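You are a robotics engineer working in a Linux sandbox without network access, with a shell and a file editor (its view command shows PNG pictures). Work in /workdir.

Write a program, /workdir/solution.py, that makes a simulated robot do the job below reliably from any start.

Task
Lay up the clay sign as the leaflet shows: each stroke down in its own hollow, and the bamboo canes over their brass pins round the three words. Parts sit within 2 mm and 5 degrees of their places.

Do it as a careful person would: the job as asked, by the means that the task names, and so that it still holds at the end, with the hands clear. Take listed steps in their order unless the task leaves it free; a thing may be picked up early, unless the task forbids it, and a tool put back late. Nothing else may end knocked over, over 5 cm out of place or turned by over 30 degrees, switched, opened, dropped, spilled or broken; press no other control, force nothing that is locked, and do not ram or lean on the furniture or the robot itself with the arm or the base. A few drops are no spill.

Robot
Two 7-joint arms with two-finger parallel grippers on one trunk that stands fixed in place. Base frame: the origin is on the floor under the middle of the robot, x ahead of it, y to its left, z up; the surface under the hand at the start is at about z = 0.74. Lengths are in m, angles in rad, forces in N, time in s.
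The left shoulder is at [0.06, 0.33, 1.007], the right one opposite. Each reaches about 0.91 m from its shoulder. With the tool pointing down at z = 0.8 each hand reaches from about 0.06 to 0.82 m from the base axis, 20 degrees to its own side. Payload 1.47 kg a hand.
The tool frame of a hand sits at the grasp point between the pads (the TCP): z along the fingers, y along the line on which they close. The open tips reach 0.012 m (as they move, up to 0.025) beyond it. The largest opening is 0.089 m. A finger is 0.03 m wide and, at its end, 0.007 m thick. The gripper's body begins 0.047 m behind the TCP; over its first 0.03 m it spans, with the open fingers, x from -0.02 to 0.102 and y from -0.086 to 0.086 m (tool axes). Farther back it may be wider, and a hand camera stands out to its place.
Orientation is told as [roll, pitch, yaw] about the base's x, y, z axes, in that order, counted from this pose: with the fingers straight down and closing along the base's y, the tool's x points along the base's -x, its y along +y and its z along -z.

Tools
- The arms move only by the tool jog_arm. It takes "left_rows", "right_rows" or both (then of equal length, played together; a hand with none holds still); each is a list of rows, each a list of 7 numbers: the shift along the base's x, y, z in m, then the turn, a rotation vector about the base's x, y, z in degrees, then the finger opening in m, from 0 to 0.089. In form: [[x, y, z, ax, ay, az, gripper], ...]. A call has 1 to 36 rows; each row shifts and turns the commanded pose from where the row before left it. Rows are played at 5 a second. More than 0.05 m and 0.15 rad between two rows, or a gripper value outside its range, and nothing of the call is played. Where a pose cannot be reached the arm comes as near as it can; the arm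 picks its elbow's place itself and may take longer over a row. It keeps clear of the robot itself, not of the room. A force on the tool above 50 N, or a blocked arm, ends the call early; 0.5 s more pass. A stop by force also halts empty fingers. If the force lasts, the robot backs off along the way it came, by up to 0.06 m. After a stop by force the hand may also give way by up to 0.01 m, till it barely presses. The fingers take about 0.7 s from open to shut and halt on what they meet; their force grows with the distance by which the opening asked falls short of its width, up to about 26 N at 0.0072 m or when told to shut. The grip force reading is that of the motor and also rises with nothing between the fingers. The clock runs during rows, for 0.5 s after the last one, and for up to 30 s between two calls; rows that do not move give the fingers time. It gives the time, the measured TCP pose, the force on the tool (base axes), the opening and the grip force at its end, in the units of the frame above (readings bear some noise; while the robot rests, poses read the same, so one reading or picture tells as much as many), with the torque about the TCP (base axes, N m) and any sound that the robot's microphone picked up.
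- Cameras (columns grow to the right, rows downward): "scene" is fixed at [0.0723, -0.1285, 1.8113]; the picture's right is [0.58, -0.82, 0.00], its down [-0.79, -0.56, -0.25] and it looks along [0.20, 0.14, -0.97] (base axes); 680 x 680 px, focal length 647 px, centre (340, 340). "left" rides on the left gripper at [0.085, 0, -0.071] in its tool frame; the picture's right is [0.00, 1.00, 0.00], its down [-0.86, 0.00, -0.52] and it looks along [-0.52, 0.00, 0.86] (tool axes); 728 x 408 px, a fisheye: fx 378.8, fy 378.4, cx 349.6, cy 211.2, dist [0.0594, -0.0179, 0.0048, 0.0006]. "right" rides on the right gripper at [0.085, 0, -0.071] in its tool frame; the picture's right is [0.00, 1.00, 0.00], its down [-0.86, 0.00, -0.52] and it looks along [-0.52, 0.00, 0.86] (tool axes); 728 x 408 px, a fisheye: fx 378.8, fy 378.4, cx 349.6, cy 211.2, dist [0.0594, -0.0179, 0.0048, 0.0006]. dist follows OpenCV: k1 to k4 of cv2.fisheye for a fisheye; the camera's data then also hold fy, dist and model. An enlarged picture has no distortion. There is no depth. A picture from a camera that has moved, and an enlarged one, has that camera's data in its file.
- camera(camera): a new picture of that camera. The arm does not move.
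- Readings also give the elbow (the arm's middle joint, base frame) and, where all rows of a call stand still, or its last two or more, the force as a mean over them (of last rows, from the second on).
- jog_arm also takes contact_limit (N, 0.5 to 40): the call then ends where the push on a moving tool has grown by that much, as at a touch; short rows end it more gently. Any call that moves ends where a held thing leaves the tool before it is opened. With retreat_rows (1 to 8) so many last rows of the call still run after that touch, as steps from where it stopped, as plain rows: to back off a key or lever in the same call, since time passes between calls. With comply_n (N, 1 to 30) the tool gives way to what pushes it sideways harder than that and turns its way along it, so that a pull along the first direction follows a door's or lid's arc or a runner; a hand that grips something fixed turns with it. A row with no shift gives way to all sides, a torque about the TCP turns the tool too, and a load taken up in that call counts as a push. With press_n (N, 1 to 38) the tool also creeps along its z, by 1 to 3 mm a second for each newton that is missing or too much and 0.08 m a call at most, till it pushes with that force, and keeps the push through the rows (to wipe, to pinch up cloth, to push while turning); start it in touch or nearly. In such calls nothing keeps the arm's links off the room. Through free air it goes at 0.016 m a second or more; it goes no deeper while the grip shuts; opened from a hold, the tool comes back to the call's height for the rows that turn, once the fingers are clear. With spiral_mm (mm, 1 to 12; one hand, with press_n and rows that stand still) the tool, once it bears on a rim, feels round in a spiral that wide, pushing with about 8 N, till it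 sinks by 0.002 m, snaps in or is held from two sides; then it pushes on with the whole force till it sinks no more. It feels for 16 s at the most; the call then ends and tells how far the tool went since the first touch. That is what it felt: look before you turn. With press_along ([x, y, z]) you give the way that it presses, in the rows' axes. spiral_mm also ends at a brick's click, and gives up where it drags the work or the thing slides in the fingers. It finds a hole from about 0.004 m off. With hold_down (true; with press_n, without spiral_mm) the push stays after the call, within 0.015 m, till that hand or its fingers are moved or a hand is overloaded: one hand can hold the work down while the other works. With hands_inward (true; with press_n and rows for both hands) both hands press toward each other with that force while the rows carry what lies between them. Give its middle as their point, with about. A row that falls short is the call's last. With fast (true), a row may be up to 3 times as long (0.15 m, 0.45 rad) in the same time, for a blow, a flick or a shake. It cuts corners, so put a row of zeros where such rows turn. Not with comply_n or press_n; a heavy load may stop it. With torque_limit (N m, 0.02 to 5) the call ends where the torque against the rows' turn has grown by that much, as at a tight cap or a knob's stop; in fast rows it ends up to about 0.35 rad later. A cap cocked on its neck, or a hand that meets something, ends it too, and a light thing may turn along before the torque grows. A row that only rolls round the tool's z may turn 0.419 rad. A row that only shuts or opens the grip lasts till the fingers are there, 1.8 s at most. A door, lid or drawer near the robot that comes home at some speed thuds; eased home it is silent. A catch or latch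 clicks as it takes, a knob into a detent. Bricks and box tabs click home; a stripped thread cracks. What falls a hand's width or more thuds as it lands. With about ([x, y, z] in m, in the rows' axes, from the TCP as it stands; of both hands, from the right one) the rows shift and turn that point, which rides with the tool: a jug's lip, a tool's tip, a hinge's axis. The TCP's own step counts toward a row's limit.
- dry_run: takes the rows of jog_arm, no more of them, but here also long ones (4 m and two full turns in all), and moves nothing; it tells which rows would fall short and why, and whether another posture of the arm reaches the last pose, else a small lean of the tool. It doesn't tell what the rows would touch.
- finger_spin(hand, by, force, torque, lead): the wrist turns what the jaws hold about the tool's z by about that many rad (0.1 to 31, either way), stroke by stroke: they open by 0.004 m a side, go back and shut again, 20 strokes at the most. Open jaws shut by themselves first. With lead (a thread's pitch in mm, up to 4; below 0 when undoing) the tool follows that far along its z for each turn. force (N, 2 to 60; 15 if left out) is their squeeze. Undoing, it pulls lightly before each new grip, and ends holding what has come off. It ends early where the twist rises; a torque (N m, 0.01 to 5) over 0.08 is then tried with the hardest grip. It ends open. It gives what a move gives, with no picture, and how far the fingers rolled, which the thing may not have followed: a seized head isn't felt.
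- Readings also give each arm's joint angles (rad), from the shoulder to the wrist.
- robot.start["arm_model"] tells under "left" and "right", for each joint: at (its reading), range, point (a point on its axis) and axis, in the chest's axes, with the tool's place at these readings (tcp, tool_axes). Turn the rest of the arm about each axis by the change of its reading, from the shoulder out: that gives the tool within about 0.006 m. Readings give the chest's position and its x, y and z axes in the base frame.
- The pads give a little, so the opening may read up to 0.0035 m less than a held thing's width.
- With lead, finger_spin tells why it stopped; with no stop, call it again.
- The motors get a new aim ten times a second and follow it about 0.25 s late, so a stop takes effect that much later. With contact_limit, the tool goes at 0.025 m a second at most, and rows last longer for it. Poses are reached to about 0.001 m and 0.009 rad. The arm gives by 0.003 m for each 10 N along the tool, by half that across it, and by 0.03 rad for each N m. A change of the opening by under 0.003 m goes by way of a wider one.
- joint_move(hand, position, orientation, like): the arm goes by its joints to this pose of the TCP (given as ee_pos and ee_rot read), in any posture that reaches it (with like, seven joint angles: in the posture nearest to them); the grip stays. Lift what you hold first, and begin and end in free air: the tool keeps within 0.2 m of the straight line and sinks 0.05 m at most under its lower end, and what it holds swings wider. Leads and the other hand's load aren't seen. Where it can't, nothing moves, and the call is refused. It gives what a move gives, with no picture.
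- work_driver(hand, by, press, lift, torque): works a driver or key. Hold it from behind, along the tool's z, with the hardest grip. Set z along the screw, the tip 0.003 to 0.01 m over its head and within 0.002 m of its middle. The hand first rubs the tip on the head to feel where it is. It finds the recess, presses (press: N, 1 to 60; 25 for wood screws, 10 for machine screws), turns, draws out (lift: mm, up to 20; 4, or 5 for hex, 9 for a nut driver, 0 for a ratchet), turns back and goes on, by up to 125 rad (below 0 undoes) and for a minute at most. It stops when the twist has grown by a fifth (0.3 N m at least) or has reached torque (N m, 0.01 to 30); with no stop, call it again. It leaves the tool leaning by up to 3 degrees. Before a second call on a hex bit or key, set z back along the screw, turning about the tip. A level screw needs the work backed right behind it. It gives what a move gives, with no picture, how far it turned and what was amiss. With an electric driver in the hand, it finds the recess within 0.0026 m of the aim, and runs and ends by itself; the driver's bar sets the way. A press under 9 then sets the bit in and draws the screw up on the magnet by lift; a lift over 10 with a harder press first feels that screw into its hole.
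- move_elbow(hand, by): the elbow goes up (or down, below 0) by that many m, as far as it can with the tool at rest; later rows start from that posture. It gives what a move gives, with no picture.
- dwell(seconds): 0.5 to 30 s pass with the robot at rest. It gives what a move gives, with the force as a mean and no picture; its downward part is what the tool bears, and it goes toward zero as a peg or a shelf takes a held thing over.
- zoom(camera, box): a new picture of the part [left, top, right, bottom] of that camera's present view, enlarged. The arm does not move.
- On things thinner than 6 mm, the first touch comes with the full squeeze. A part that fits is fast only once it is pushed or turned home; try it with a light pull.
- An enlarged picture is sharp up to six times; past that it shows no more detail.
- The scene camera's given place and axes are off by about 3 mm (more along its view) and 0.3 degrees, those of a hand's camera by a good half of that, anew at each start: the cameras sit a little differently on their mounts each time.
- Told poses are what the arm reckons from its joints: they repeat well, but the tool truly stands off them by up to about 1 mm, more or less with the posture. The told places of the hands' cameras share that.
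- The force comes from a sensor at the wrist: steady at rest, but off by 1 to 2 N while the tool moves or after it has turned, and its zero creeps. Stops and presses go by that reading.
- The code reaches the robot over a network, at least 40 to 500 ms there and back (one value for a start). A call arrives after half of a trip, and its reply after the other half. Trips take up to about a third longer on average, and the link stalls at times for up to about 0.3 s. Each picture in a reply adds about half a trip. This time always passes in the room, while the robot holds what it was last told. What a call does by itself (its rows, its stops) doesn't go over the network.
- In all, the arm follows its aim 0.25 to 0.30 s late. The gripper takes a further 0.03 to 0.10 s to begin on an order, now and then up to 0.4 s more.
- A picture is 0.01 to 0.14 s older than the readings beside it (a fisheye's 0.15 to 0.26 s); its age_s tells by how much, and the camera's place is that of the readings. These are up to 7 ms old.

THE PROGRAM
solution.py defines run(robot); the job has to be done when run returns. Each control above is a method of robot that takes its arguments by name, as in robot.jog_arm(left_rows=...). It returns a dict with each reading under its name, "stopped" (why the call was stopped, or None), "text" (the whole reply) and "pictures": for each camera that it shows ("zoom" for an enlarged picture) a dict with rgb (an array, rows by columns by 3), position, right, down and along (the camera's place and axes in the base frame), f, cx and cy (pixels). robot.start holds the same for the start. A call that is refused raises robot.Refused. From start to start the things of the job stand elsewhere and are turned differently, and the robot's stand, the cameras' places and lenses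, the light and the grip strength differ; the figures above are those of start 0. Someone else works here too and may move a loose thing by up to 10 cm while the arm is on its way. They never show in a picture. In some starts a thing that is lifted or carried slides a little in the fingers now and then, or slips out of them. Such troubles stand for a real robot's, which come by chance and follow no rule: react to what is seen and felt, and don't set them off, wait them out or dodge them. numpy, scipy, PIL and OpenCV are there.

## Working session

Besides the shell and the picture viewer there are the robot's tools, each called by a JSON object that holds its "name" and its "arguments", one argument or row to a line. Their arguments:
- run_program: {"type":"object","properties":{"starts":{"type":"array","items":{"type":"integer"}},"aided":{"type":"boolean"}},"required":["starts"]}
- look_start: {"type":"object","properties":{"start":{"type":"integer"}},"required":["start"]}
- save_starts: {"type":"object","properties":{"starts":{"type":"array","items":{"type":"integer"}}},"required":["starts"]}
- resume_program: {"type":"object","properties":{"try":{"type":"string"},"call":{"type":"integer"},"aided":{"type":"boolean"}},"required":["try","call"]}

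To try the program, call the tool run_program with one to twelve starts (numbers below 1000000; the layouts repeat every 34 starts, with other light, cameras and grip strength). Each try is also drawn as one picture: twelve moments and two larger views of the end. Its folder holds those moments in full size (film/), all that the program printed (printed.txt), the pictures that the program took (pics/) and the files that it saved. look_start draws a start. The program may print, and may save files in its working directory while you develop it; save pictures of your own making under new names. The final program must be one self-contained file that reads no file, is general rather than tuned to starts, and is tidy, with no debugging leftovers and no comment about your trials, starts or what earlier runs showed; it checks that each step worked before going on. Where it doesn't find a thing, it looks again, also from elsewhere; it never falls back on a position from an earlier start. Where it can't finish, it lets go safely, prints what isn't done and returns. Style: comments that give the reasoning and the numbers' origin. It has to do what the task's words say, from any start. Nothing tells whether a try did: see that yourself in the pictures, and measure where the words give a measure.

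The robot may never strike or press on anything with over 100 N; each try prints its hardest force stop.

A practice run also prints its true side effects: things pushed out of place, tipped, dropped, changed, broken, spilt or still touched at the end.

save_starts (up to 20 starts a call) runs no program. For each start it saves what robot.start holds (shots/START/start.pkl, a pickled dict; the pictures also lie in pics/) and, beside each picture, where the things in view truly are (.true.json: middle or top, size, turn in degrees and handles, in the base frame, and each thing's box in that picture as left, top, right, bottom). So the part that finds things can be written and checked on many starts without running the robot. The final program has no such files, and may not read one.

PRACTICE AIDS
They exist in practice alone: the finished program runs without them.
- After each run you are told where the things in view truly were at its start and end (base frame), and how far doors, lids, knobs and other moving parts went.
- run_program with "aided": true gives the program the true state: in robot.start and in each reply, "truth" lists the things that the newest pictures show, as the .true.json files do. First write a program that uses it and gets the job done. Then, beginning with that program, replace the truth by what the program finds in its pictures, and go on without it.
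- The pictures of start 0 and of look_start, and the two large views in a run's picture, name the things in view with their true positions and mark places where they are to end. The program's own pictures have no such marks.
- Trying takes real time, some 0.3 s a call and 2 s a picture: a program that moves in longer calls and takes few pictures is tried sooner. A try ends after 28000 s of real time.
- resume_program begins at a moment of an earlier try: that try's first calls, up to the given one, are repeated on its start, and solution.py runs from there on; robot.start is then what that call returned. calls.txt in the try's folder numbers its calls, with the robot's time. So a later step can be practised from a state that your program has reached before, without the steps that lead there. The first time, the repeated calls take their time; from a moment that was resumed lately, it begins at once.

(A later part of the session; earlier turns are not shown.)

View /workdir/w/m.png

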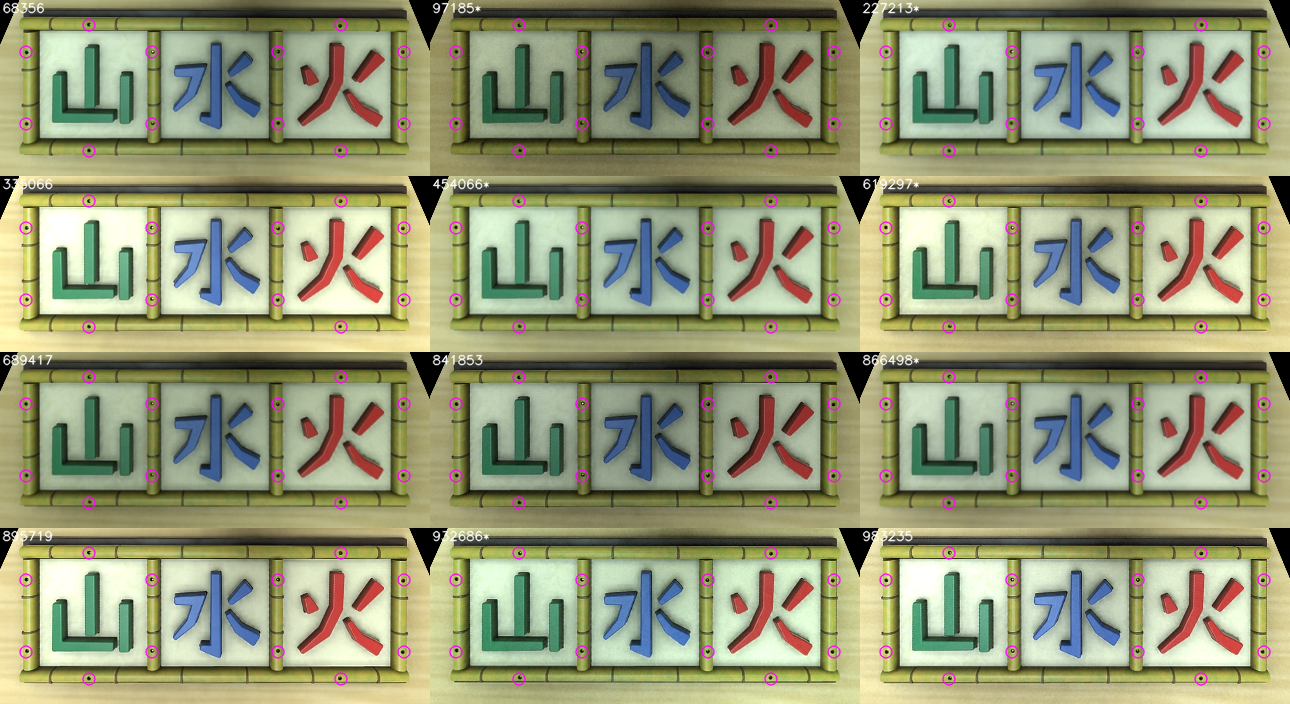

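```bash
cd /workdir/runs; for s in 932686 97185; do echo == $s; ls 055_start$s; cat 055_start$s/printed.txt | head -20; grep -n -i -E "force|stop" 055_start$s/calls.txt | head; head -5 055_start$s/calls.txt | cut -c1-300; done; cat /workdir/w/pl.py
```

```text
== 932686
calls.txt
film
film.png
pics
printed.txt
solution.py
The sign is laid up.
1 0.1 s camera
2 1.6 s jog_arm
3 3.4 s jog_arm
4 3.5 s zoom
5 5.4 s jog_arm
== 97185
calls.txt
film
film.png
pics
printed.txt
solution.py
The sign is laid up.
1 0.2 s camera
2 2.1 s jog_arm
3 4.1 s jog_arm
4 4.4 s zoom
5 6.7 s jog_arm
"""pl.py run from to: timeline of an unlogged try; pl.py run show n n n: montage"""
from vk import *
d=folder(sys.argv[1]);F=sorted((x for x in glob.glob(d+'/pics/*.json') if 'true' not in x and '/000_' not in x),key=lambda x:int(os.path.basename(x).split('_')[0]))
C=[l.split() for l in open(d+'/calls.txt') if l[0].isdigit()];seq=[];gap=''
for a,c in zip([[0,0]]+C,C):
    if c[3] in('zoom','camera'): seq.append((c[0],c[1],gap));gap=''
    else: gap+=c[3][0]
if sys.argv[2]=='show':
    n=[int(x) for x in sys.argv[5:]];z=int(sys.argv[4])
    mont([cv2.resize(cv2.imread(F[i][:-4]+'png')[:,:,::-1],None,fx=z/728,fy=z/728,interpolation=cv2.INTER_AREA) for i in n],int(sys.argv[3]),labels=[str(i) for i in n])
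else:
  print(len(F),len(seq))
  for i,(f,s) in enumerate(zip(F,seq)):
    if int(sys.argv[2])<=i<=int(sys.argv[3]): print(i,f'c{s[0]}',s[2],os.path.basename(f)[4],*np.int32(np.array(json.load(open(f))['position'])*1000),end=' | ')
```

```bash
cd /workdir/w; cat src/e_arm.py
```

```text
# ---------------------------------------------------------------------------
# The arms
# ---------------------------------------------------------------------------

DOWNWARD = pose(axes=np.diag([-1, 1, -1]))
# From the arm model: the links from joint to joint, the kink in the forearm,
# and how far joint 6 is behind and beside the TCP.
UPPER_ARM, FOREARM, FOREARM_KINK = 0.298, 0.351, 0.222
WRIST_BEHIND, WRIST_BESIDE = 0.247, 0.076
FOLDED, STRETCHED = 0.15, 0.641  # from the shoulder to joint 6: 0.134 and 0.649 less margins
FINGER_HALF, FINGER_THICK = 15.7 * MM, 7.25 * MM
PAD_INSET = 1.1 * MM  # from a finger's edges to its rubber
WIDEST = 0.089
STRIDE = 0.04  # a row through free air
STILL = np.zeros(6)  # a row that doesn't move


class Hitch(Exception):
    """A step did not go as planned; the job lets go, looks again and tries anew."""


def tip_reach(opening):
    """How far the fingertips stand beyond the TCP; they swing forward as they close."""
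    return np.interp(opening / MM, (25, 40, 60, 75, 89), (24.7, 23.7, 20.5, 16.8, 12)) * MM


def hand_boxes(opening):
    """Boxes (low and high corner, tool frame) round a hand, measured by the other's camera."""
    gap, tip, half, thick = np.array([opening / 2, tip_reach(opening), FINGER_HALF,
                                      FINGER_THICK]) / MM
    finger = np.array([((-half, gap, -15), (half, gap + thick, tip)),
                       ((-7, gap, -15), (7, gap + 13.5, tip - 9)),  # its back
                       ((-14, gap + 8, -30), (14, gap + 35, -15)),  # its links
                       ((-14, 0, -47), (14, gap + 50, -30))])
    body = [((-25, -52, -140), (25, 52, -47)),
            ((-57, -45, -260), (45, 45, -80)),   # plug and wrist
            ((25, -15, -100), (110, 15, -65))]   # camera
    return np.vstack([finger, np.sort(finger * (1, -1, 1), axis=1), body]) * MM


@lru_cache
def hand_points(opening):
    """Points along the edges of those boxes."""
    lattice = np.indices((9, 9, 9)).reshape(3, -1).T / 8
    lattice = lattice[(lattice % 1 == 0).sum(1) >= 2]
    return np.vstack([low + lattice * (high - low) for low, high in hand_boxes(opening)])


def hand_clearance(tool, opening, points):
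    """The distance from a hand to the nearest of some points; below zero if one is inside."""
    low, high = hand_boxes(opening).swapaxes(0, 1)
    local = carry(inverse(tool), points)[:, None]
    beyond = np.maximum(low - local, local - high)
    return (length(np.maximum(beyond, 0)) + np.minimum(beyond.max(2), 0)).min(initial=1.0)


class Arm:
    """One arm with its gripper and camera. `readings` is shared with the other arm."""

    def __init__(self, robot, side, readings):
        self.robot, self.side, self.readings = robot, side, readings
        self.outward = 1 if side == "left" else -1
        self.shoulder = readings["chest position"] + np.dot(
            readings["arm_model"][side]["point"][0], readings["chest axes"])
        self.columns = self.shoulder[:2] * [(1, 1), (1, -1)]  # its own, and the other arm's
        self.opening = min(self.width, WIDEST)
        self.load, self.load_width = None, 0  # the part in the fingers, posed in the tool frame
        self.wood = np.ones(3)
        self.read_tool()
        picture = readings["pictures"][side]
        self.lens = View(picture, inverse(self.tool) @ told_pose(picture))  # in the tool frame

    def read_tool(self):
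        axes = Rotation.from_euler("xyz", self.readings[self.side + "_ee_rot"]).as_matrix()
        self.tool = pose(self.readings[self.side + "_ee_pos"], axes) @ DOWNWARD

    @property
    def width(self):
        return self.readings[self.side + "_gripper_width"]

    def forearm(self, tool):
        """With the elbow on top, the directions up the forearm and square to it, outward."""
        x, y, z = carry(tool, -WRIST_BEHIND * Z) - self.shoulder
        outward, out = unit(np.array([x, y, 0])), np.hypot(x, y) - WRIST_BESIDE
        span = np.hypot(out, z)
        cosine = (span ** 2 + FOREARM ** 2 - UPPER_ARM ** 2) / (2 * span * FOREARM)
        rise = np.arccos(min(cosine, 1)) + FOREARM_KINK - np.arctan2(z, out)
        return np.sin(rise) * Z - np.cos(rise) * outward, np.cos(rise) * Z + np.sin(rise) * outward

    def spin(self, tool):
        """The tool's roll from where its camera faces the forearm and joint 7 is at its ends."""
        x, y, _ = self.forearm(tool)[0] @ tool[:3, :3]
        return np.arctan2(-y, x) % (2 * np.pi)

    def unspun(self, tool):
        return tool @ turn(-self.spin(tool) * Z)

    def reaches(self, tool):
        """Within reach, off the arms' columns and out of the parked other arm's way.

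        The wrist stays bent outward; if it went straight, joints 5 and 7 would whirl.
        """
        wrist = carry(self.unspun(tool), (WRIST_BESIDE, 0, -WRIST_BEHIND))
        outermost = carry(tool, [(0, 0, 0), (0.09, 0, -0.08), -WRIST_BEHIND * Z])[:, :2]
        least = [(0.15, 0.15, 0), (0.13, 0.13, 0.2)]  # for fingers, camera and wrist
        along, outward = np.dot(self.forearm(tool), -tool[:3, 2])
        return (FOLDED < length(wrist - self.shoulder) < STRETCHED
                and (length(outermost - self.columns[:, None]) > least).all()
                and self.outward * tool[1, 3] > -0.22
                and along < np.cos(20 * DEG) and outward > 0
                and abs(self.spin(tool) - np.pi) < 165 * DEG)

    def strain(self, tool):
        """A cost for being near the wrist's limits."""
        return (max(abs(self.spin(tool) - np.pi) - 135 * DEG, 0)
                + max(0.45 + self.forearm(tool)[1] @ tool[:3, 2], 0))

    def effort(self, start, end):
        """That, and a cost for the way there."""
        return (self.strain(end) + 0.3 * length(end[:3, 3] - start[:3, 3])
                + 0.1 * abs(self.spin(end) - self.spin(start)))

    def way(self, stops, step):
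        """Poses along straight lines through some stops, rolling as joint 7 allows."""
        way = [stops[0]]
        for start, end in zip(stops, stops[1:]):
            shift = end[:3, 3] - start[:3, 3]
            swing = turn_between(self.unspun(start), self.unspun(end))
            roll = self.spin(end) - self.spin(start)
            count = int(max(length(shift) / step, length(swing + roll * start[:3, 2]) / 0.14)) + 1
            way += [pose(share * shift) @ turn(share * swing, start[:3, 3]) @ start
                    @ turn(share * roll * Z) for share in np.arange(1, count + 1) / count]
        return way

    def rows(self, targets, step):
        way = self.way([self.tool, *targets], step)
        return [np.r_[(end - start)[:3, 3], turn_between(start, end) / DEG]
                for start, end in zip(way, way[1:])]

    def call(self, control, **arguments):
        try:
            self.readings.update(getattr(self.robot, control)(**arguments))
        except self.robot.Refused as refusal:
            raise Hitch(f"{control} was refused ({refusal})") from refusal
        self.read_tool()
        return self.readings

    def play(self, rows, **options):
        """Plays the rows; returns why they were stopped, if they were."""
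        rows = [np.r_[row, self.opening].tolist() for row in rows]
        for first in range(0, len(rows), 36):
            batch = {self.side + "_rows": rows[first:first + 36]}
            if self.call("jog_arm", **batch, **options)["stopped"]:
                if "as much as was asked" not in self.readings["stopped"]: log("STOPPED", self.side, self.readings["stopped"][:150])  # DEV
                return self.readings["stopped"]
        return None

    def move(self, *targets, step=STRIDE, rest=2):
        """Through free air. The arm lags and creeps, so it rests for some rows at the end."""
        stopped = self.play(self.rows(targets, step) + [STILL] * rest)
        log_posture(self)  # DEV
        if stopped or length(self.tool[:3, 3] - targets[-1][:3, 3]) > 6 * MM:
            log(show(self.tool), show(targets[-1]), np.array(self.readings[self.side + "_joint angles"]))  # DEV
            raise Hitch(stopped or f"the {self.side} arm fell short")

    def feel(self, *targets, step, force=4):
        """Goes on till something is touched. Returns how far short of the end that was."""
        self.play(self.rows(targets, step), contact_limit=force)
        return (targets[-1][:3, 3] - self.tool[:3, 3]) @ targets[-1][:3, 2]

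    @property
    def twist(self):
        """Rows let the elbow drift aside; from 1.5 rad on, joint 1 runs out of range."""
        return abs(self.readings[self.side + "_joint angles"][2])

    def lift_elbow(self):
        if 0.5 < self.twist < np.pi / 2:
            was = self.twist  # DEV
            with suppress(Hitch):
                self.call("move_elbow", hand=self.side, by=0.3)
                self.play([STILL] * 2)  # a stretched arm drags the tool along; rows bring it back
            if self.twist > 0.5: log(f"elbow {self.side} {was:.1f} -> {self.twist:.1f}")  # DEV

    def straighten(self):
        """Brings the elbow back on top from any twist. The hand strays by some 50 mm on the way."""
        x, y, _ = carry(self.tool, -WRIST_BEHIND * Z) - self.shoulder
        heading, roll = self.outward * np.array([-np.arctan2(y, x), np.pi - self.spin(self.tool)])
        with suppress(Hitch):
            self.call("joint_move", hand=self.side, position=self.readings[self.side + "_ee_pos"],
                      orientation=self.readings[self.side + "_ee_rot"],
                      like=[float(heading), 0, 0, 2, 0, 1, float(roll)])
        log("straightened", self.side, np.array(self.readings[self.side + "_joint angles"]))  # DEV

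    def grip(self, opening):
        self.opening = min(opening, WIDEST)
        self.play([STILL] * 2)

    def view(self, picture):
        return View(picture, self.tool @ self.lens.pose, self.wood).behind(self.screens())

    def screens(self):
        return [Screen(self.tool, Convex(corners(low - 0.5 * MM, high + 0.5 * MM)))
                for low, high in hand_boxes(self.width)[:-2]]

    def past_load(self, view):
        """The view without what the held part hides."""
        shells = self.load.shape.shells if self.load else []
        return view.behind(Screen(self.tool @ self.load.pose, shell) for shell in shells)

    def picture(self):
        picture = self.call("camera", camera=self.side)["pictures"][self.side]
        return self.past_load(self.view(picture))

    def zoom(self, points, margin):
        """An enlarged picture of the points and of `margin` round them."""
        local = carry(inverse(self.tool), points)
        pixels = np.clip(self.lens.project(local), 0, self.lens.size)
        border = margin * self.lens.focal[0] / length(local - self.lens.eye).min()
        half = np.maximum(np.ptp(pixels, axis=0) / 2 + border, 60)  # sixfold at the most
        middle = (pixels.min(0) + pixels.max(0)) / 2
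        box = np.clip([middle - half, middle + half], 0, self.lens.size).ravel().tolist()
        return self.view(self.call("zoom", camera=self.side, box=box)["pictures"]["zoom"])

    def calibrate(self):
        """Finds how the camera sits on its mount from the edges of the hand's own fingers.

        At 40 mm opening their outline lies 15 mm before the tool's axis and ends 22 mm out.
        Dark things behind them mislead, so the hand rolls on and the brightest of
        each pixel is kept, till two rounds agree.
        """
        self.grip(40 * MM)
        side = self.width / 2 + FINGER_THICK
        edges = [((15 * MM, way * side, z * MM), way * Y, Z)
                 for way in (-1, 1) for z in range(5, 20)]
        edges += [((15 * MM, way * (side - y * MM), 22 * MM), Z, Y)
                  for way in (-1, 1) for y in np.linspace(1.5, 5, 8)]
        edges = [np.array(column) for column in zip(*edges)]
        roll = turn(np.copysign(25 * DEG, np.pi - self.spin(self.tool)) * Z)
        brightest, last_place = 0, np.inf
        for _ in range(6):
            self.move(self.tool @ roll)
            view = self.zoom(carry(self.tool, edges[0]), 8 * MM)
            view.rgb = brightest = np.maximum(view.rgb, brightest)
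            view.screens = []
            fit = Fit([(partial(edge_gaps, edges, "black", 0), SHARP)], self.tool, [view], 4 * MM,
                      spread=(2 * MM, 0))
            mount = inverse(fit.pose) @ view.pose
            log("mount", self.side, show(inverse(self.tool) @ fit.pose), f"{fit.agreement:.2f}")  # DEV
            if fit.agreement > 0.8 and length(mount[:3, 3] - last_place) < 0.5 * MM:
                self.lens.pose = mount
                return
            last_place = mount[:3, 3]
        print(f"The {self.side} camera keeps its told place: its fingers can't be made out.")
```

```bash
cd /workdir/w; wc -l src/*.py; sed -n 1,420p src/h_job.py
```

```text
   152 src/a_geom.py
   191 src/b_model.py
   297 src/c_view.py
   135 src/d_find.py
   254 src/e_arm.py
   292 src/f_bench.py
   317 src/g_plan.py
   508 src/h_job.py
  2146 total

# ---------------------------------------------------------------------------
# The job
# ---------------------------------------------------------------------------

LOOKOUT = 0.38  # height of the TCP over the table for wide views; it clears the leaflet
TRIES = 10      # for each part; a detour or a second look counts as one


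class Job:
    def __init__(self, robot):
        readings = dict(robot.start)
        self.arms = [Arm(robot, side, readings) for side in ("left", "right")]
        self.bench = Bench()
        self.goal = self.bench.goals[0]  # the one being worked at
        self.checked = False  # whether the sign was looked over since anything was touched
        self.vain_searches = 0

    def other(self, arm):
        return self.arms[arm is self.arms[0]]

    # Getting about

    def travel(self, arm, target, alone=True):
        """Goes to a pose in free air; `alone` means with the other arm out of the way."""
        if alone:
            self.park(self.other(arm))
            if arm.twist > 1.2 and not arm.load:
                self.park(arm)
        arm.move(*plan_way(self.bench, arm, target))
        arm.lift_elbow()

    def park(self, arm):
        """Raises a hand before and outside its shoulder, with its camera ahead or aside."""
        place = arm.shoulder + (0.26, 0.1 * arm.outward, -0.02)
        if length(arm.tool[:3, 3] - place) > 0.01:
            spin = np.clip(arm.spin(arm.tool), 0.5 * np.pi, 1.5 * np.pi)
            self.travel(arm, arm.unspun(pose(place) @ DOWNWARD) @ turn(spin * Z), alone=False)
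            if arm.twist > 0.7:
                arm.straighten()

    def look_out(self, point, headings, height=LOOKOUT):
        """Brings the handiest camera over a point, facing one of the headings: (arm, view)."""
        options = []
        for arm, heading, back in product(self.arms, headings, np.arange(0, 0.5, 0.02)):
            # The camera is 85 mm behind the TCP and sees best 19 degrees ahead of itself.
            ahead = (height + 0.07) * np.tan(19 * DEG) - 0.085
            tool = pose((*point[:2], TABLE + height)) @ turn(heading * Z) @ pose(-ahead * X)
            tool = pose(back * unit((0.4, 0, TABLE + height) - tool[:3, 3])) @ tool @ DOWNWARD
            if not self.other(arm).load and feasible(self.bench, arm, arm.width, tool):
                options.append((20 * back + arm.effort(arm.tool, tool)
                                - 3 * arm.outward * tool[1, 3], (arm, tool)))
        if not options:
            raise Hitch("no camera can get there")
        arm, tool = min(options, key=lambda option: option[0])[1]
        if not arm.load:
            arm.opening = 10 * MM  # nearly shut, the fingers hide least
        self.travel(arm, tool)
        view = arm.picture()
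        keep("wide", None, [view])  # DEV
        return arm, view

    def aside(self, arm, tool, toward=-X):
        """A pose some 80 mm from `tool` for a second angle of view, or else `tool` itself."""
        other = self.other(arm)
        hand = carry(other.tool, hand_points(other.width))
        side = np.copysign(MM, tool[:3, 1] @ toward)
        for x, y in ((-30, 80), (30, 80), (-30, -80), (30, -80), (-60, 0), (60, 0)):
            stop = tool @ pose((x * MM, y * side, 0))
            stop = raised(stop, max(tool[2, 3] - stop[2, 3], 0))
            if (feasible(self.bench, arm, arm.opening, stop, (stop + 2 * tool) / 3)
                    and hand_clearance(stop, arm.opening, hand) > 15 * MM):
                return stop
        return tool

    # Finding things

    def tour(self, lookouts):
        """(arm, view) from each (point, headings) that a camera gets to."""
        for lookout in lookouts:
            with suppress(Hitch):
                yield self.look_out(*lookout)

    def find_sign(self):
        """Looks for the sign where it last was, then all over the bench."""
        places = [] if self.bench.sign is None else [self.bench.sign[:2, 3]]
        places += product((0.55, 0.35, 0.7), (0.1, -0.25, 0.4))
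        for _, view in self.tour((place, [0, np.pi]) for place in places):
            if self.bench.locate_sign(view):
                return
        raise Hitch("the sign is not to be found")

    def search(self, shapes, near=None):
        """Looks about till none of these shapes is missing: near a point, then everywhere.

        After a search in vain, the next one is made from places 50 mm aside;
        that side turns by the golden angle, so it never repeats.
        """
        shift = carry(turn(2.4 * self.vain_searches * Z), 0.05 * X) * bool(self.vain_searches)
        x, y, _ = self.bench.sign[:3, 3] + shift
        lookouts = [] if near is None else [(near, QUARTERS[::2]), (near, QUARTERS[1::2])]
        # Before and on either side of the sign; then farther out, and from other sides.
        lookouts += [((x - 0.18, y), [np.pi])]
        lookouts += [((x + ahead, y + side * aside), [side * heading * DEG])
                     for ahead, aside, heading in ((0, 0.34, -90), (0, 0.15, 180), (-0.15, 0.4, 90),
                                                   (0.2, 0.36, 0), (-0.25, 0.15, -90),
                                                   (0.05, 0.48, 90))
                     for side in (1, -1)]
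        for arm, view in self.tour(lookouts):
            if not self.bench.follow_sign(view):
                self.bench.locate_sign(view)
            self.bench.notice(arm, view)
            log("lacks", [s.name for s in shapes if self.bench.lacks(s)][:4], picture_number())  # DEV
            if not any(map(self.bench.lacks, shapes)):
                return
        self.vain_searches += 1

    def inspect(self, arm, part, tool, giver=None):
        """Measures a part from beside `tool` and then from `tool`; tells whether it is there.

        The second view is last so that little time passes before the grip.
        """
        bench = self.bench
        screens = bench.screens(part) + (giver.screens() if giver else [])
        if giver:
            arm.move(self.aside(arm, tool))
        else:
            self.travel(arm, self.aside(arm, tool, bench.outward(part)))
        views = [arm.zoom(part.points, 12 * MM)]
        arm.move(tool, rest=3)
        views.append(arm.zoom(part.points, 12 * MM))
        measure = partial(fit_part, part.shape, views=[view.behind(screens) for view in views],
                          slack=0.3 * MM, blur=0.1 * MM if giver else part.shape.blur)
        fit = measure(part.pose, reach=8 * MM, spread=(0.01, 0.1))
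        free = first = fit  # DEV
        if not giver:  # unless the pictures clearly deny it, it lies flat, the same side up
            on_edge = Part(part.shape, fit.pose).tilt > PROPPED  # then any side is as likely
            limit = fit.misfit if on_edge else 0.7 * fit.misfit - 0.5
            # A hollow hides a part's foot, but also keeps it from rolling.
            seated = part.upright and bench.on_sign(part.position) and fit.agreement > 0.8
            for frame in [] if seated else part.look_alikes():
                other = measure(frame, reach=8 * MM, spread=(0.01, 0.1))
                fit = other if other.misfit < min(limit, fit.misfit) else fit
            free = fit  # DEV
            flat = measure(Part(part.shape, fit.pose).levelled(), reach=1.5 * MM,
                           spread=(0.01, (0, 0, 0.1)))
            fit = flat if flat.misfit < 1.3 * fit.misfit + 1 else fit
        was = part.position  # DEV
        # If it has rolled, then downhill, the way it leant before and the way it has moved.
        rolled = (3 * part.pose[:3, 2] + (fit.pose[:3, 3] - part.position) / (10 * MM)) * (1, 1, 0)
        part.pose = fit.pose
        if not giver:
            part.face_up(rolled + bench.downhill(part))
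            bench.follow_neighbours(part, views)
        log_part(f"inspect {fit.agreement:.2f} {"" if free is first else f"ROLLED {first.misfit:.1f} "}free {free.misfit:.1f}/{Part(part.shape, free.pose).tilt / DEG:.1f} flat {0 if giver else flat.misfit:.1f} by {length(was - part.position) / MM:.0f}", part)  # DEV
        keep("inspect", part, [view.behind(screens) for view in views])  # DEV
        return fit.agreement > 0.65

    # Handling

    def rake(self, arm):
        """If a finger has landed on the sign's edge, skims it outward; tells whether it did.

        A part that lies against that edge stands 4 mm or more above it, so it is
        drawn along, far enough for a finger to fit behind it.
        """
        hand = hand_points(arm.opening + FINGER_ROOM)
        points = carry(arm.tool, hand)
        landed = hand[self.bench.on_sign(points) & (points[:, 2] < self.bench.sign[2, 3] + 3 * MM)]
        if len(landed):
            away = -np.sign(landed[:, 1].mean()) * arm.tool[:3, 1] * (1, 1, 0)
            arm.feel(*[pose((out * away + Z) * MM) @ arm.tool for out in (0, 2, 24, 21)],
                     step=3 * MM, force=8)
            log("raked", show(arm.tool))  # DEV
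        return len(landed) > 0

    def close_on(self, arm, part, grip):
        """Goes in from the standoff and shuts the fingers on a part."""
        self.checked = False
        tool = part.pose @ grip.tool @ grip.cant
        ease = [backed(tool, left * MM) for left in (2.7, 1.8, 0.9, 0)]  # a touch there is hard
        if (arm.feel(backed(tool, 14 * MM), step=5 * MM) > 3 * MM
                or arm.feel(*ease, step=2 * MM) > 4 * MM):  # half the bite still holds
            if not self.rake(arm):
                self.bench.snags.append(tool)
            raise Hitch("something is in the fingers' way")
        arm.grip(0)
        log(f"closed {arm.width / MM:.1f} of {grip.width / MM:.1f}", show(inverse(tool) @ arm.tool))  # DEV
        if not -4.5 * MM < arm.width - grip.width < 2.5 * MM:  # the pads give by up to 3.5 mm
            arm.grip(max(arm.width, grip.width) + 2 * FINGER_ROOM)
            raise Hitch("the fingers missed it")
        # The pads centre and square the part, but keep the tool's error in their own plane.
        error = inverse(arm.tool) @ part.pose @ grip.tool
        error = pose(error[:3, 3] * (1, 0, 1)) @ turn(turn_between(pose(), error) * Y)
        arm.load, arm.load_width = Part(part.shape, error @ inverse(grip.tool)), grip.width

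    def pick(self, part, goal, failures):
        """Takes a loose part up and returns the arm, if it still holds it.

        A closer look may change the best grip, or show that the part is in its place.
        """
        def plan():
            arm, grip, opening = plan_pick(self.bench, self.arms, part, goal, failures)
            arm.opening = opening
            return arm, grip, backed(part.pose @ grip.tool @ grip.cant)

        arm, grip, standoff = plan()
        for _ in range(3):
            if not self.inspect(arm, part, standoff):
                raise Hitch("it isn't where it was")
            if (self.bench.on_sign(part.position)
                    and self.bench.follow_sign(arm.zoom(part.points, 40 * MM))
                    and self.bench.accept(part)):
                log("accepted")  # DEV
                return None
            arm, grip, standoff = plan()
            log("plan", arm.side, f"w{grip.width / MM:.1f} c{grip.cost:.2f}{" TIGHT" * bool(arm.opening < grip.width + 6 * MM)} spin{arm.spin(standoff) / DEG:.0f}", show(grip.tool @ grip.cant @ DOWNWARD))  # DEV
            if (length((standoff - arm.tool)[:3, 3]) < 15 * MM
                    and length(turn_between(arm.tool, standoff)) < 8 * DEG):
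                break
        else:
            self.travel(arm, standoff)
        self.close_on(arm, part, grip)
        self.bench.loose.remove(part)
        arm.move(raised(arm.tool, STANDOFF + part.shape.droop), step=15 * MM, rest=0)
        if angle(grip.cant[:3, 2], Z) > 7 * DEG:  # friction may have kept it askew in the pads
            self.set_down(arm)
        return arm if arm.load else None

    def held_grip(self, arm):
        if arm.width < arm.load_width - 5 * MM:
            raise Hitch("it slipped out of the fingers")
        return Grip(inverse(arm.load.pose), arm.load_width, 0)

    def let_go(self, arm, room):
        arm.load = None
        arm.grip(arm.load_width + 2 * room)
        arm.move(*retreat(arm.tool, STANDOFF), step=12 * MM, rest=0)

    def pass_over(self, giver):
        """Turns a part toward face up by way of the other hand. Returns who holds it."""
        taker, shape = self.other(giver), giver.load.shape
        _, grip, frame = plan_passing(self.bench, giver, taker, shape, self.held_grip(giver))
        if grip is None:
            return giver
        meeting = frame @ inverse(giver.load.pose)
        log("meeting", show(frame), show(grip.tool @ DOWNWARD), giver.spin(meeting) / DEG, taker.spin(frame @ grip.tool) / DEG)  # DEV
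        self.travel(giver, meeting)
        taker.opening = grip.width + 2 * FINGER_ROOM
        self.travel(taker, backed(frame @ grip.tool, 3 * STANDOFF), alone=False)
        part = Part(shape, giver.tool @ giver.load.pose)
        try:
            if not self.inspect(taker, part, backed(frame @ grip.tool), giver):
                raise Hitch("it has moved in the fingers")
            self.close_on(taker, part, grip)
            self.let_go(giver, FINGER_ROOM)
        finally:
            empty = taker if giver.load else giver
            empty.move(backed(empty.tool, 2 * STANDOFF), rest=0)
        return taker

    def set_down(self, arm):
        """Puts the held part on a free spot from which it can be taken to its goal."""
        above = pose(carry(self.bench.sign, self.goal.position) + STANDOFF * Z) @ turn(np.pi * Z)
        next_arms = [each for each in self.arms if each.reaches(above @ DOWNWARD)]
        frame = plan_spot(self.bench, arm, next_arms or self.arms)
        if frame is None:
            raise Hitch("there is no room to set it down")
        log("set down at", show(frame))  # DEV
        self.travel(arm, raised(frame @ inverse(arm.load.pose), STANDOFF + arm.load.shape.droop))
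        self.lower(arm)

    def lower(self, arm):
        """Lowers the held part till it touches, and lets go."""
        drop = carry(arm.tool, arm.load.points)[:, 2].min() - self.bench.board
        down = raised(arm.tool, -drop)
        if arm.feel(raised(down, 6 * MM), step=5 * MM) < 3 * MM:
            arm.feel(raised(down, -10 * MM), step=1.5 * MM, force=3)
        self.bench.loose.append(Part(arm.load.shape, arm.tool @ arm.load.pose))
        self.let_go(arm, FINGER_ROOM)

    # Laying a part

    def sight(self, arm):
        """Measures the sign and the held part; tells whether the sign is where it was.

        Both are in one picture, so the errors of the arm and of the camera's
        mount cancel. In the fingers' shadow edges are vague, and one picture
        tells little about distance, so only a clear slide is believed.
        """
        self.held_grip(arm)
        shape, bench = arm.load.shape, self.bench
        view = arm.zoom(carry(arm.tool, [(15 * MM, 0, tip_reach(0))]),
                        np.clip(shape.radius + 30 * MM, 60 * MM, 100 * MM))
        if not bench.follow_sign(arm.past_load(view)):
            log("no sign", bench.last.agreement, bench.last.count, picture_number()); keep("sight", None, [view])  # DEV
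            return False
        held = Part(shape, arm.tool @ arm.load.pose)
        measure = partial(fit_part, shape, views=[view.behind(bench.screens(held))],
                          axes=arm.tool[:3, :3], blur=0.15 * MM)
        still = measure(held.pose, reach=1.5 * MM, spread=((1 * MM, 0.3 * MM, 0), (0, 0, 0.02)))
        loose = (2 * MM, 0.5 * MM, 1 * MM), (0, 0.05, max(1 * MM / shape.radius, 0.02))
        slid = min((measure(pose(ahead * MM * arm.tool[:3, 0]) @ held.pose, reach=3 * MM,
                            spread=loose)
                    for ahead in (0, 3, -3, 6, -6)), key=lambda fit: fit.misfit)
        fit = slid if slid.misfit < 0.5 * still.misfit - 1 else still
        log(f"sight s{bench.last.agreement:.2f}/{bench.last.count} p{fit.agreement:.2f}/{fit.count} {still.misfit:.1f} {slid.misfit:.1f}{' SLID' if fit is slid else ''} moved", moved(arm, fit.pose), true_slide(arm), picture_number())  # DEV
        keep("sight", Part(shape, fit.pose), [view.behind(bench.screens(held))], prior=held.pose)  # DEV
        if fit.agreement > 0.5:
            arm.load.pose = inverse(arm.tool) @ fit.pose
        return True

    def tap(self, arm, seated):
        """Lowers the tool to where its part would be seated; tells whether that went in."""
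        shape = arm.load.shape
        if angle(seated[:3, 2], -Z) > 8 * DEG:
            raise Hitch("it has swivelled in the fingers")
        # Each move ends some 0.4 mm off; the last one makes up for that before the entry.
        arm.move(raised(seated, shape.entry + 12 * MM), raised(seated, shape.entry + 7 * MM),
                 step=8 * MM, rest=1)
        short = arm.feel(raised(seated, shape.entry + 3 * MM), raised(seated, -2 * MM),
                         step=1.5 * MM, force=6) - 2 * MM
        log(f"tap  short {short / MM:.1f}", show(inverse(seated) @ arm.tool))  # DEV
        if short < shape.entry / 2:
            # Opened under the push, the fingertips would bear on the tile. A stop has eased it.
            push = 0 if arm.readings["stopped"] else max(short + 2 * MM, 0)
            arm.move(raised(arm.tool, push + 1 * MM), rest=0)
            return True
        # It rests on the rim or pins, or 2 mm into their rounding: that tells how low it hangs.
        lower = short - np.clip(short, shape.entry - 2 * MM, shape.entry + 0.3 * MM)
        arm.load.pose = pose(np.clip(lower, 0, 5 * MM) * Z) @ arm.load.pose
        return False

    def insert(self, arm, home):
        """Gets the held part into its hollow or onto its pins; False if the sign has moved.

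        Play and rounded edges take up 1.5 mm. After a miss the aim makes up for the
        arm's last error; then the place is sought round about by tapping, since
        rubbing would drag the sign.
        """
        gripped, error = arm.load.pose, np.zeros(3)
        for count, offset in enumerate([0 * X] * 3 + [X, -X, Y, -Y]):
            if not self.sight(arm):
                return False
            if count == 2:  # in case the pictures mislead
                arm.load.pose = gripped
            hover = arm.tool
            aim = self.bench.sign @ home @ inverse(arm.load.pose) @ pose(1.5 * MM * offset - error)
            if self.tap(arm, aim):
                return True
            error = 0.7 * (inverse(aim) @ arm.tool)[:3, 3] * (1, 1, 0)
            arm.move(raised(arm.tool, hover[2, 3] - arm.tool[2, 3]), step=10 * MM)
        raise Hitch("it doesn't go in")

    def in_place(self, view, goal):
        """Whether a view shows a part down in its place.

        The view is oblique, so a part that rides on a rim or pin seems far off.
        The smallest stroke has play enough to be down and yet 6 degrees askew.
        """
        there = Part(goal.shape, self.bench.sign @ goal.pose)
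        view = view.behind(self.bench.screens(there))
        fit = fit_part(goal.shape, there.pose, [view], 3 * MM,
                       spread=((3 * MM, 3 * MM, 0), (0, 0, 3 * MM / goal.shape.radius)))
        gap = level_gap(there.pose, fit.pose, goal.shape.marks)
        if gap > 1.3 * MM or fit.agreement < 0.7 or view.focal[0] > 500: log(f"in place? {goal.shape.name} p{fit.agreement:.2f}/{fit.count} gap {gap / MM:.1f}", picture_number())  # DEV
        keep("seated", Part(goal.shape, fit.pose), [view], prior=there.pose)  # DEV
        return (fit.agreement > 0.5 and gap < goal.shape.leeway
                and abs(turn_between(there.pose, fit.pose)[2]) < ASKEW)

    def lay(self, arm, goal):
        """Takes the held part to its place if this grip allows; tells whether it did."""
        bench = self.bench
        for _ in range(3):
            held = Part(goal.shape, arm.tool @ arm.load.pose)
            home = plan_laying(bench, arm, held, goal, self.held_grip(arm))[1]
            if home is None:
                return False
            seated = bench.sign @ home @ inverse(arm.load.pose)
            self.travel(arm, raised(seated, 30 * MM + goal.shape.droop))
            if self.insert(arm, home):
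                break
            arm.move(raised(arm.tool), rest=0)
            self.find_sign()
        else:
            raise Hitch("the sign can't be made out under it")
        self.let_go(arm, RELEASE)
        arm.move(self.aside(arm, arm.tool))
        view = arm.zoom(carry(bench.sign, goal.points), 30 * MM)
        if not (bench.follow_sign(view) and self.in_place(view, goal)):
            bench.doubt(goal)
            raise Hitch("it doesn't seem to lie right")
        bench.laid.append(goal)
        return True

    # The whole

    def attempt(self, goal, failures):
        """One go at bringing a part nearer to its goal."""
        bench = self.bench
        there = carry(bench.sign, goal.position)
        parts = [part for part in bench.loose if part.shape is goal.shape]
        part = min(parts, key=lambda part: length(part.position - there))
        log("=====", goal.shape.name, f"try {failures}")  # DEV
        try:
            arm = self.pick(part, goal, failures)
        finally:
            if part in bench.loose:
                bench.loose.remove(part)
        if arm and not part.upright:
            arm = self.pass_over(arm)
        if arm and not self.lay(arm, goal):
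            self.set_down(arm)

    def free_hands(self):
        """Backs the hands off and sets down what they hold."""
        for arm in self.arms:
            if arm.load and arm.width < arm.load_width - 5 * MM:
                arm.load = None
                arm.grip(arm.load_width)
```

```bash
cd /workdir/w; sed -n 420,510p src/h_job.py; cmp /workdir/solution.py /workdir/w/solution_v13.py && echo same
```

```text
                arm.grip(arm.load_width)
            low = self.bench.board + STANDOFF + 0.03 - arm.tool[2, 3]
            if low > 0:
                arm.play(arm.rows(retreat(arm.tool, low), 15 * MM))
        for arm in self.arms:
            if arm.load:
                self.set_down(arm)

    def bring(self, goal):
        """Tries to get one part into its place."""
        self.goal, failures, lost_at = goal, 0, None
        for _ in range(TRIES):
            try:
                self.free_hands()
                if self.bench.lacks(goal.shape):
                    self.search([goal.shape], near=lost_at)
                if not any(part.shape is goal.shape for part in self.bench.loose):
                    return
                self.attempt(goal, failures)
            except Hitch as hitch:
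                print(f"{goal.shape.name}: {hitch}; looking again")
                lost_at = min((arm.tool[:3, 3] for arm in self.arms), key=lambda place: place[2])
                failures += 1
            if goal in self.bench.laid:
                return

    def check(self):
        """Looks at the whole sign once more; what isn't in its place is no longer laid."""
        bench = self.bench
        arm, view = self.look_out(bench.sign[:3, 3], [0, np.pi], height=0.22)
        if not (bench.follow_sign(view) or bench.locate_sign(view)):
            raise Hitch("the sign can't be made out")
        view = arm.zoom(carry(bench.sign, at_height(rectangle(SIGN_HALF), 0)), 5 * MM)
        bench.follow_sign(view)
        for goal in bench.laid:
            if not self.in_place(view, goal):
                bench.doubt(goal)
        self.checked = True

    def complete(self, goals):
        """Works at some goals, in order, till a look at the whole sign finds them reached."""
        for _ in range(4):
            for goal in goals:
                if goal not in self.bench.laid:
                    self.bring(goal)
            if self.checked and all(goal in self.bench.laid for goal in goals):
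                return
            self.free_hands()
            self.check()

    def work(self):
        for arm in self.arms:
            view = arm.picture()
            arm.wood = wood_colour(Chart(view, np.array([0.5, 0, TABLE]), 0.4, 4 * MM))
            arm.calibrate()
            arm.straighten()
        self.find_sign()
        self.bench.measure_leaflet(self.look_out(self.bench.sign[:3, 3] + 0.05 * X, [0])[1])
        self.search(SHAPES)
        with suppress(Hitch):  # if the strokes can't be looked over now, they will be at the end
            self.complete(self.bench.goals[:len(STROKES)])
        self.complete(self.bench.goals)

    def withdraw(self):
        """Leaves nothing in the hands, and the hands clear of the bench."""
        with suppress(Hitch):
            self.free_hands()
        for arm in self.arms:
            if arm.load:
                with suppress(Hitch):
                    self.lower(arm)
            with suppress(Hitch):
                self.park(arm)


def run(robot):
    job = Job(robot)
    begin(robot, job)  # DEV
    try:
        job.work()
    except Hitch as hitch:
        print(f"Stopped: {hitch}")
    except Enough: pass  # DEV
    finally:
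        job.withdraw()
        finish()  # DEV
    missing = [goal.shape.name for goal in job.bench.goals if goal not in job.bench.laid]
    missing = [goal.shape.name for goal in job.bench.goals if goal not in job.bench.laid and not SKIP(goal)]  # DEV
    print("Not in place: " + ", ".join(missing) if missing else "The sign is laid up.")
same
```

```bash
cd /workdir/runs; for s in 932686 97185; do echo == $s; python3 - <<EOF
C=[l.split() for l in open('055_start$s/calls.txt') if l[0].isdigit()]
t=0;out=[]
for c in C:
    d=float(c[1])-t;t=float(c[1])
    k={'jog_arm':'','zoom':'Z','camera':'C','move_elbow':'e','joint_move':'J'}[c[3]]
    out.append((f"[{c[0]}]{k}" if k in 'ZC' and k else f"{k}{d:.1f}"))
print(' '.join(out))
EOF
done; cat /workdir/w/shim.py
```

```text
== 932686
[1]C 1.5 1.8 [4]Z 1.9 [6]Z J2.0 [8]C 1.5 1.8 [11]Z 1.9 [13]Z J1.8 2.7 2.4 [17]C 1.7 [19]C 5.7 [21]C [22]Z [23]Z [24]Z [25]Z [26]Z [27]Z [28]Z [29]Z [30]Z [31]Z [32]Z [33]Z [34]Z [35]Z [36]Z [37]Z 3.8 [39]C [40]Z [41]Z [42]Z 2.7 5.0 [45]C [46]Z 2.9 2.0 [49]Z 1.9 [51]Z 2.6 2.4 1.2 1.4 2.4 [57]Z 1.7 2.6 0.8 1.4 1.8 1.6 [64]Z 3.6 [66]Z 1.9 [68]Z 2.5 2.4 1.2 1.4 4.8 e0.9 1.0 [76]Z 1.7 3.0 0.8 1.2 1.8 1.6 [83]Z 4.2 [85]Z 1.9 [87]Z 2.5 2.4 1.2 1.4 3.4 [93]Z 1.7 3.0 0.8 1.2 1.8 1.6 [100]Z 4.6 [102]Z 1.9 [104]Z 2.8 [106]Z 1.9 [108]Z 3.2 2.4 1.2 1.4 3.6 [114]Z 1.8 2.5 1.7 [118]Z 1.9 2.6 1.6 [122]Z 1.8 2.6 0.8 1.0 1.8 1.6 [129]Z 4.2 2.2 e0.9 1.0 [134]Z 1.9 [136]Z 7.5 [138]Z 1.9 [140]Z 3.8 2.5 1.2 1.4 3.3 [146]Z 1.7 2.9 1.6 [150]Z 1.7 2.9 1.6 [154]Z 1.8 2.9 0.7 1.3 1.8 1.6 [161]Z 4.4 2.6 [164]Z 1.9 [166]Z 3.1 2.4 1.2 1.4 7.7 e1.3 1.0 [174]Z 1.7 2.7 0.8 1.0 1.8 1.6 [181]Z 3.9 2.6 [184]Z 1.9 [186]Z 2.5 2.4 1.2 1.5 3.0 [192]Z 1.7 2.8 0.8 1.2 1.8 1.6 [199]Z 2.6 [201]Z 1.8 [203]Z 2.7 2.6 1.2 1.4 2.0 e1.1 1.0 [211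]Z 2.0 2.7 1.8 [215]Z 1.9 2.9 0.8 1.0 1.8 1.6 [222]Z 3.9 [224]Z 1.8 [226]Z 2.5 2.4 1.3 1.4 2.3 [232]Z 1.7 2.6 0.8 1.0 1.8 1.6 [239]Z 4.1 2.0 [242]Z 1.9 [244]Z 2.4 2.4 1.2 1.4 3.9 [250]Z 2.2 2.7 0.8 1.2 1.8 1.6 [257]Z 5.5 2.7 e1.3 1.0 [262]Z 1.7 [264]Z 3.3 2.6 1.2 1.5 5.2 [270]Z 1.7 3.1 0.8 1.2 1.9 1.6 [277]Z 3.5 3.1 [280]C [281]Z 6.3 [283]Z 1.9 [285]Z [286]Z 2.9 [288]Z 1.9 [290]Z 2.5 2.4 1.2 1.4 3.4 [296]Z 2.0 3.6 0.8 1.2 1.8 1.6 [303]Z 6.1 [305]Z 1.9 [307]Z 3.0 2.4 1.2 1.4 3.4 [313]Z 1.8 3.5 0.8 1.0 1.8 1.6 [320]Z 3.8 e0.9 1.0 [324]Z 1.8 [326]Z 2.3 2.4 1.3 1.3 3.5 [332]Z 2.0 3.6 0.8 1.2 1.8 1.6 [339]Z 3.7 e1.1 1.0 [343]Z 1.8 [345]Z 2.2 2.4 1.2 1.4 3.5 [351]Z 1.7 3.6 0.8 1.0 1.8 1.6 [358]Z 4.7 3.8 e0.9 1.0 [363]Z 1.9 [365]Z 2.3 2.4 1.2 1.6 2.3 [371]Z 2.1 3.9 0.8 1.0 1.8 1.6 [378]Z 2.8 e0.9 1.0 [382]Z 1.8 [384]Z 2.3 2.4 1.2 1.6 1.9 e1.0 1.0 [392]Z 2.3 3.4 0.8 1.0 1.8 1.6 [399]Z 4.2 3.0 [402]C [403]Z 6.7 [405]Z 1.9 [407]Z [408]Z 3.4
== 97185
[1]C 1.9 2.0 [4]Z 2.3 [6]Z J2.0 [8]C 1.8 2.1 [11]Z 2.2 [13]Z J1.3 2.1 2.6 [17]C 4.9 8.1 1.4 [21]C 6.1 [23]C [24]Z [25]Z [26]Z [27]Z [28]Z [29]Z [30]Z [31]Z [32]Z [33]Z [34]Z [35]Z [36]Z 4.1 e1.2 1.2 [40]C [41]Z [42]Z [43]Z 3.2 5.2 [46]C [47]Z 3.6 3.2 [50]Z 2.2 [52]Z 3.2 2.7 1.4 1.7 3.0 [58]Z 2.3 2.3 1.9 [62]Z 2.3 2.8 1.0 1.5 2.0 1.8 [69]Z 3.2 e1.4 1.3 [73]Z 2.2 [75]Z 2.6 2.7 1.4 1.8 2.6 [81]Z 1.9 2.9 1.0 1.3 2.1 1.8 [88]Z 2.9 [90]Z 2.2 [92]Z 2.8 2.7 1.4 1.6 2.1 [98]Z 2.2 3.4 1.0 1.2 2.1 1.8 [105]Z 5.0 [107]Z 2.3 [109]Z 3.1 2.6 1.5 1.6 3.9 [115]Z 2.2 2.9 1.9 [119]Z 2.2 2.9 1.1 1.2 2.1 1.8 [126]Z 4.9 2.5 e1.1 1.3 [131]Z 2.2 [133]Z 4.0 2.7 1.4 1.6 4.3 e1.8 1.2 [141]Z 2.4 2.8 1.0 1.6 2.2 1.9 [148]Z 5.3 3.1 [151]Z 2.2 [153]Z 3.3 [155]Z 2.2 [157]Z 3.7 2.6 1.5 1.6 7.1 [163]Z 2.3 2.8 1.0 1.3 2.0 1.9 [170]Z 4.3 e1.3 1.3 [174]Z 2.2 [176]Z 3.2 2.6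 1.5 1.6 2.9 [182]Z 2.0 2.9 1.0 1.2 2.1 1.8 [189]Z 3.9 2.7 e1.1 1.3 [194]Z 2.2 [196]Z 3.8 e1.1 1.3 [200]Z 2.2 [202]Z 3.2 2.6 1.5 1.6 2.7 e1.4 1.3 [210]Z 2.3 2.9 1.2 1.7 2.0 1.8 [217]Z 4.5 4.5 e1.3 1.3 [222]Z 2.2 [224]Z 3.0 2.7 1.4 1.7 4.3 e1.4 1.2 [232]Z 2.1 3.0 1.1 1.2 2.1 1.8 [239]Z 4.6 [241]Z 2.2 [243]Z 2.8 2.7 1.7 1.6 3.9 [249]Z 2.1 2.8 1.1 1.7 2.0 1.9 [256]Z 8.2 e1.3 1.3 [260]Z 2.3 [262]Z 7.7 2.6 1.4 1.7 3.4 [268]Z 2.1 2.8 1.0 1.3 2.1 1.8 [275]Z 2.5 [277]C [278]Z 4.5 [280]Z 2.2 [282]Z 2.7 2.7 1.8 1.7 2.0 [288]Z 2.3 2.6 1.9 [292]Z 2.2 4.0 1.0 1.4 2.1 1.8 [299]Z 4.7 [301]Z 2.1 [303]Z 3.2 2.7 1.4 1.7 3.6 [309]Z 2.3 2.8 1.9 [313]Z 2.3 3.9 1.0 1.2 2.1 1.9 [320]Z 4.2 [322]Z 2.1 [324]Z 2.7 2.6 1.5 1.6 3.7 [330]Z 2.2 4.0 1.0 1.7 2.0 1.8 [337]Z 5.5 [339]Z 2.2 [341]Z 4.0 2.6 1.6 1.7 4.3 4.1 1.9 [349]Z 2.2 [351]Z 2.5 2.9 1.4 1.5 2.0 1.4 3.1 2.8 [360]Z 2.1 3.9 1.1 1.5 2.1 1.8 [367]Z 4.0 [369]Z 2.3 [371]Z 2.9 2.6 1.5 1.8 2.5 [377]Z 2.4 3.7 1.0 1.3 2.0 1.8 [384]Z 3.6 [386]Z 2.2 [388]Z 3.1 [390]Z 2.2 [392]Z 3.7 [394]Z 2.2 [396]Z 3.8 2.6 1.5 1.8 4.1 3.1 1.8 [404]Z 2.0 [406]Z 2.6 2.6 1.6 1.5 2.0 1.4 3.4 3.6 3.3 2.1 1.9 2.0 1.6 2.1 [421]Z 2.2 [423]Z 3.2 2.7 1.4 1.9 1.6 [429]Z 2.7 3.8 1.1 1.2 2.0 1.8 [436]Z 4.0 [438]C [439]Z 7.6 [441]Z 2.2 [443]Z [444]Z 3.5
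import sys
open('/workdir/solution.py','a').write('\n\n'+open('/workdir/w/shim.txt').read().replace('LAID',sys.argv[1]))
```

```bash
cd /workdir; cat > solution.py <<'EOF'
def run(robot):
    s = robot.start
    print("stopped:", s.get("stopped"))
    for side in ("left", "right"):
        print(side, s.get(side + "_ee_pos"), s.get(side + "_ft_force"), s.get(side + "_gripper_width"))
EOF
```

```text
(no output)
```

{"name": "resume_program", "arguments": {
  "try": "055_start932686",
  "call": 205
}}

```text
start 932686: the program ran to its end; ended at 310 s after 0 calls; force stops 1, the hardest at 50 N; side effects: buffing cloth is still touched; picture: runs/056_start932686/film.png
truly, at the start (base frame, m): three-square sign middle [0.475, 0.11, 0.756], turned -90.0 degrees; long straight green stroke middle [0.543, 0.419, 0.753], turned 56.0 degrees; angled green stroke middle [0.408, 0.493, 0.751], turned -96.0 degrees; short straight green stroke middle [0.48, 0.393, 0.753], turned -175.0 degrees; hooked blue stroke middle [0.349, -0.307, 0.75], turned -61.0 degrees; angled blue stroke middle [0.409, 0.38, 0.753], turned 171.0 degrees; short blue stroke middle [0.461, -0.289, 0.753], turned -153.0 degrees; curved blue stroke middle [0.641, 0.419, 0.747], turned 135.0 degrees; drop red stroke middle [0.298, -0.224, 0.753], turned 103.0 degrees; short red stroke middle [0.258, 0.433, 0.753], turned -83.0 degrees; long curved red stroke middle [0.53, -0.169, 0.753], turned -125.0 degrees; curved red stroke middle [0.423, -0.163, 0.753], turned -50.0 degrees; short bamboo cane middle [0.36, 0.255, 0.753], turned -90.0 degrees; short bamboo cane middle [0.36, 0.11, 0.753], turned -90.0 degrees; short bamboo cane middle [0.36, -0.035, 0.753],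 turned -90.0 degrees; short bamboo cane middle [0.257, -0.205, 0.753], turned -90.0 degrees
truly, at the end (base frame, m): three-square sign middle [0.474, 0.109, 0.756], turned -90.0 degrees; long straight green stroke middle [0.484, 0.235, 0.76], turned -90.0 degrees; angled green stroke middle [0.462, 0.243, 0.76], turned -90.0 degrees; short straight green stroke middle [0.462, 0.2, 0.76], turned 90.0 degrees; hooked blue stroke middle [0.473, 0.113, 0.76], turned -90.0 degrees; angled blue stroke middle [0.472, 0.135, 0.76], turned -90.0 degrees; short blue stroke middle [0.495, 0.082, 0.76], turned -90.0 degrees; curved blue stroke middle [0.459, 0.08, 0.76], turned -90.0 degrees; drop red stroke middle [0.296, -0.221, 0.754], turned 103.0 degrees; short red stroke middle [0.258, 0.433, 0.753], turned -84.0 degrees; long curved red stroke middle [0.529, -0.167, 0.754], turned -124.0 degrees; curved red stroke middle [0.421, -0.162, 0.754], turned -50.0 degrees; short bamboo cane middle [0.359, 0.255, 0.753], turned -90.0 degrees; short bamboo cane middle [0.359, 0.11, 0.753], turned -90.0 degrees; short bamboo cane middle [0.358, -0.034, 0.753], turned -90.0 degrees; short bamboo cane middle [0.256, -0.203, 0.754], turned -90.0 degrees
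stopped: None
left [0.3199, 0.4294, 0.9869] [0.0, 0.0, 0.0] 0.0167
right [0.5417, -0.1952, 0.7778] [0.6, 0.3, 0.9] 0.0196
```

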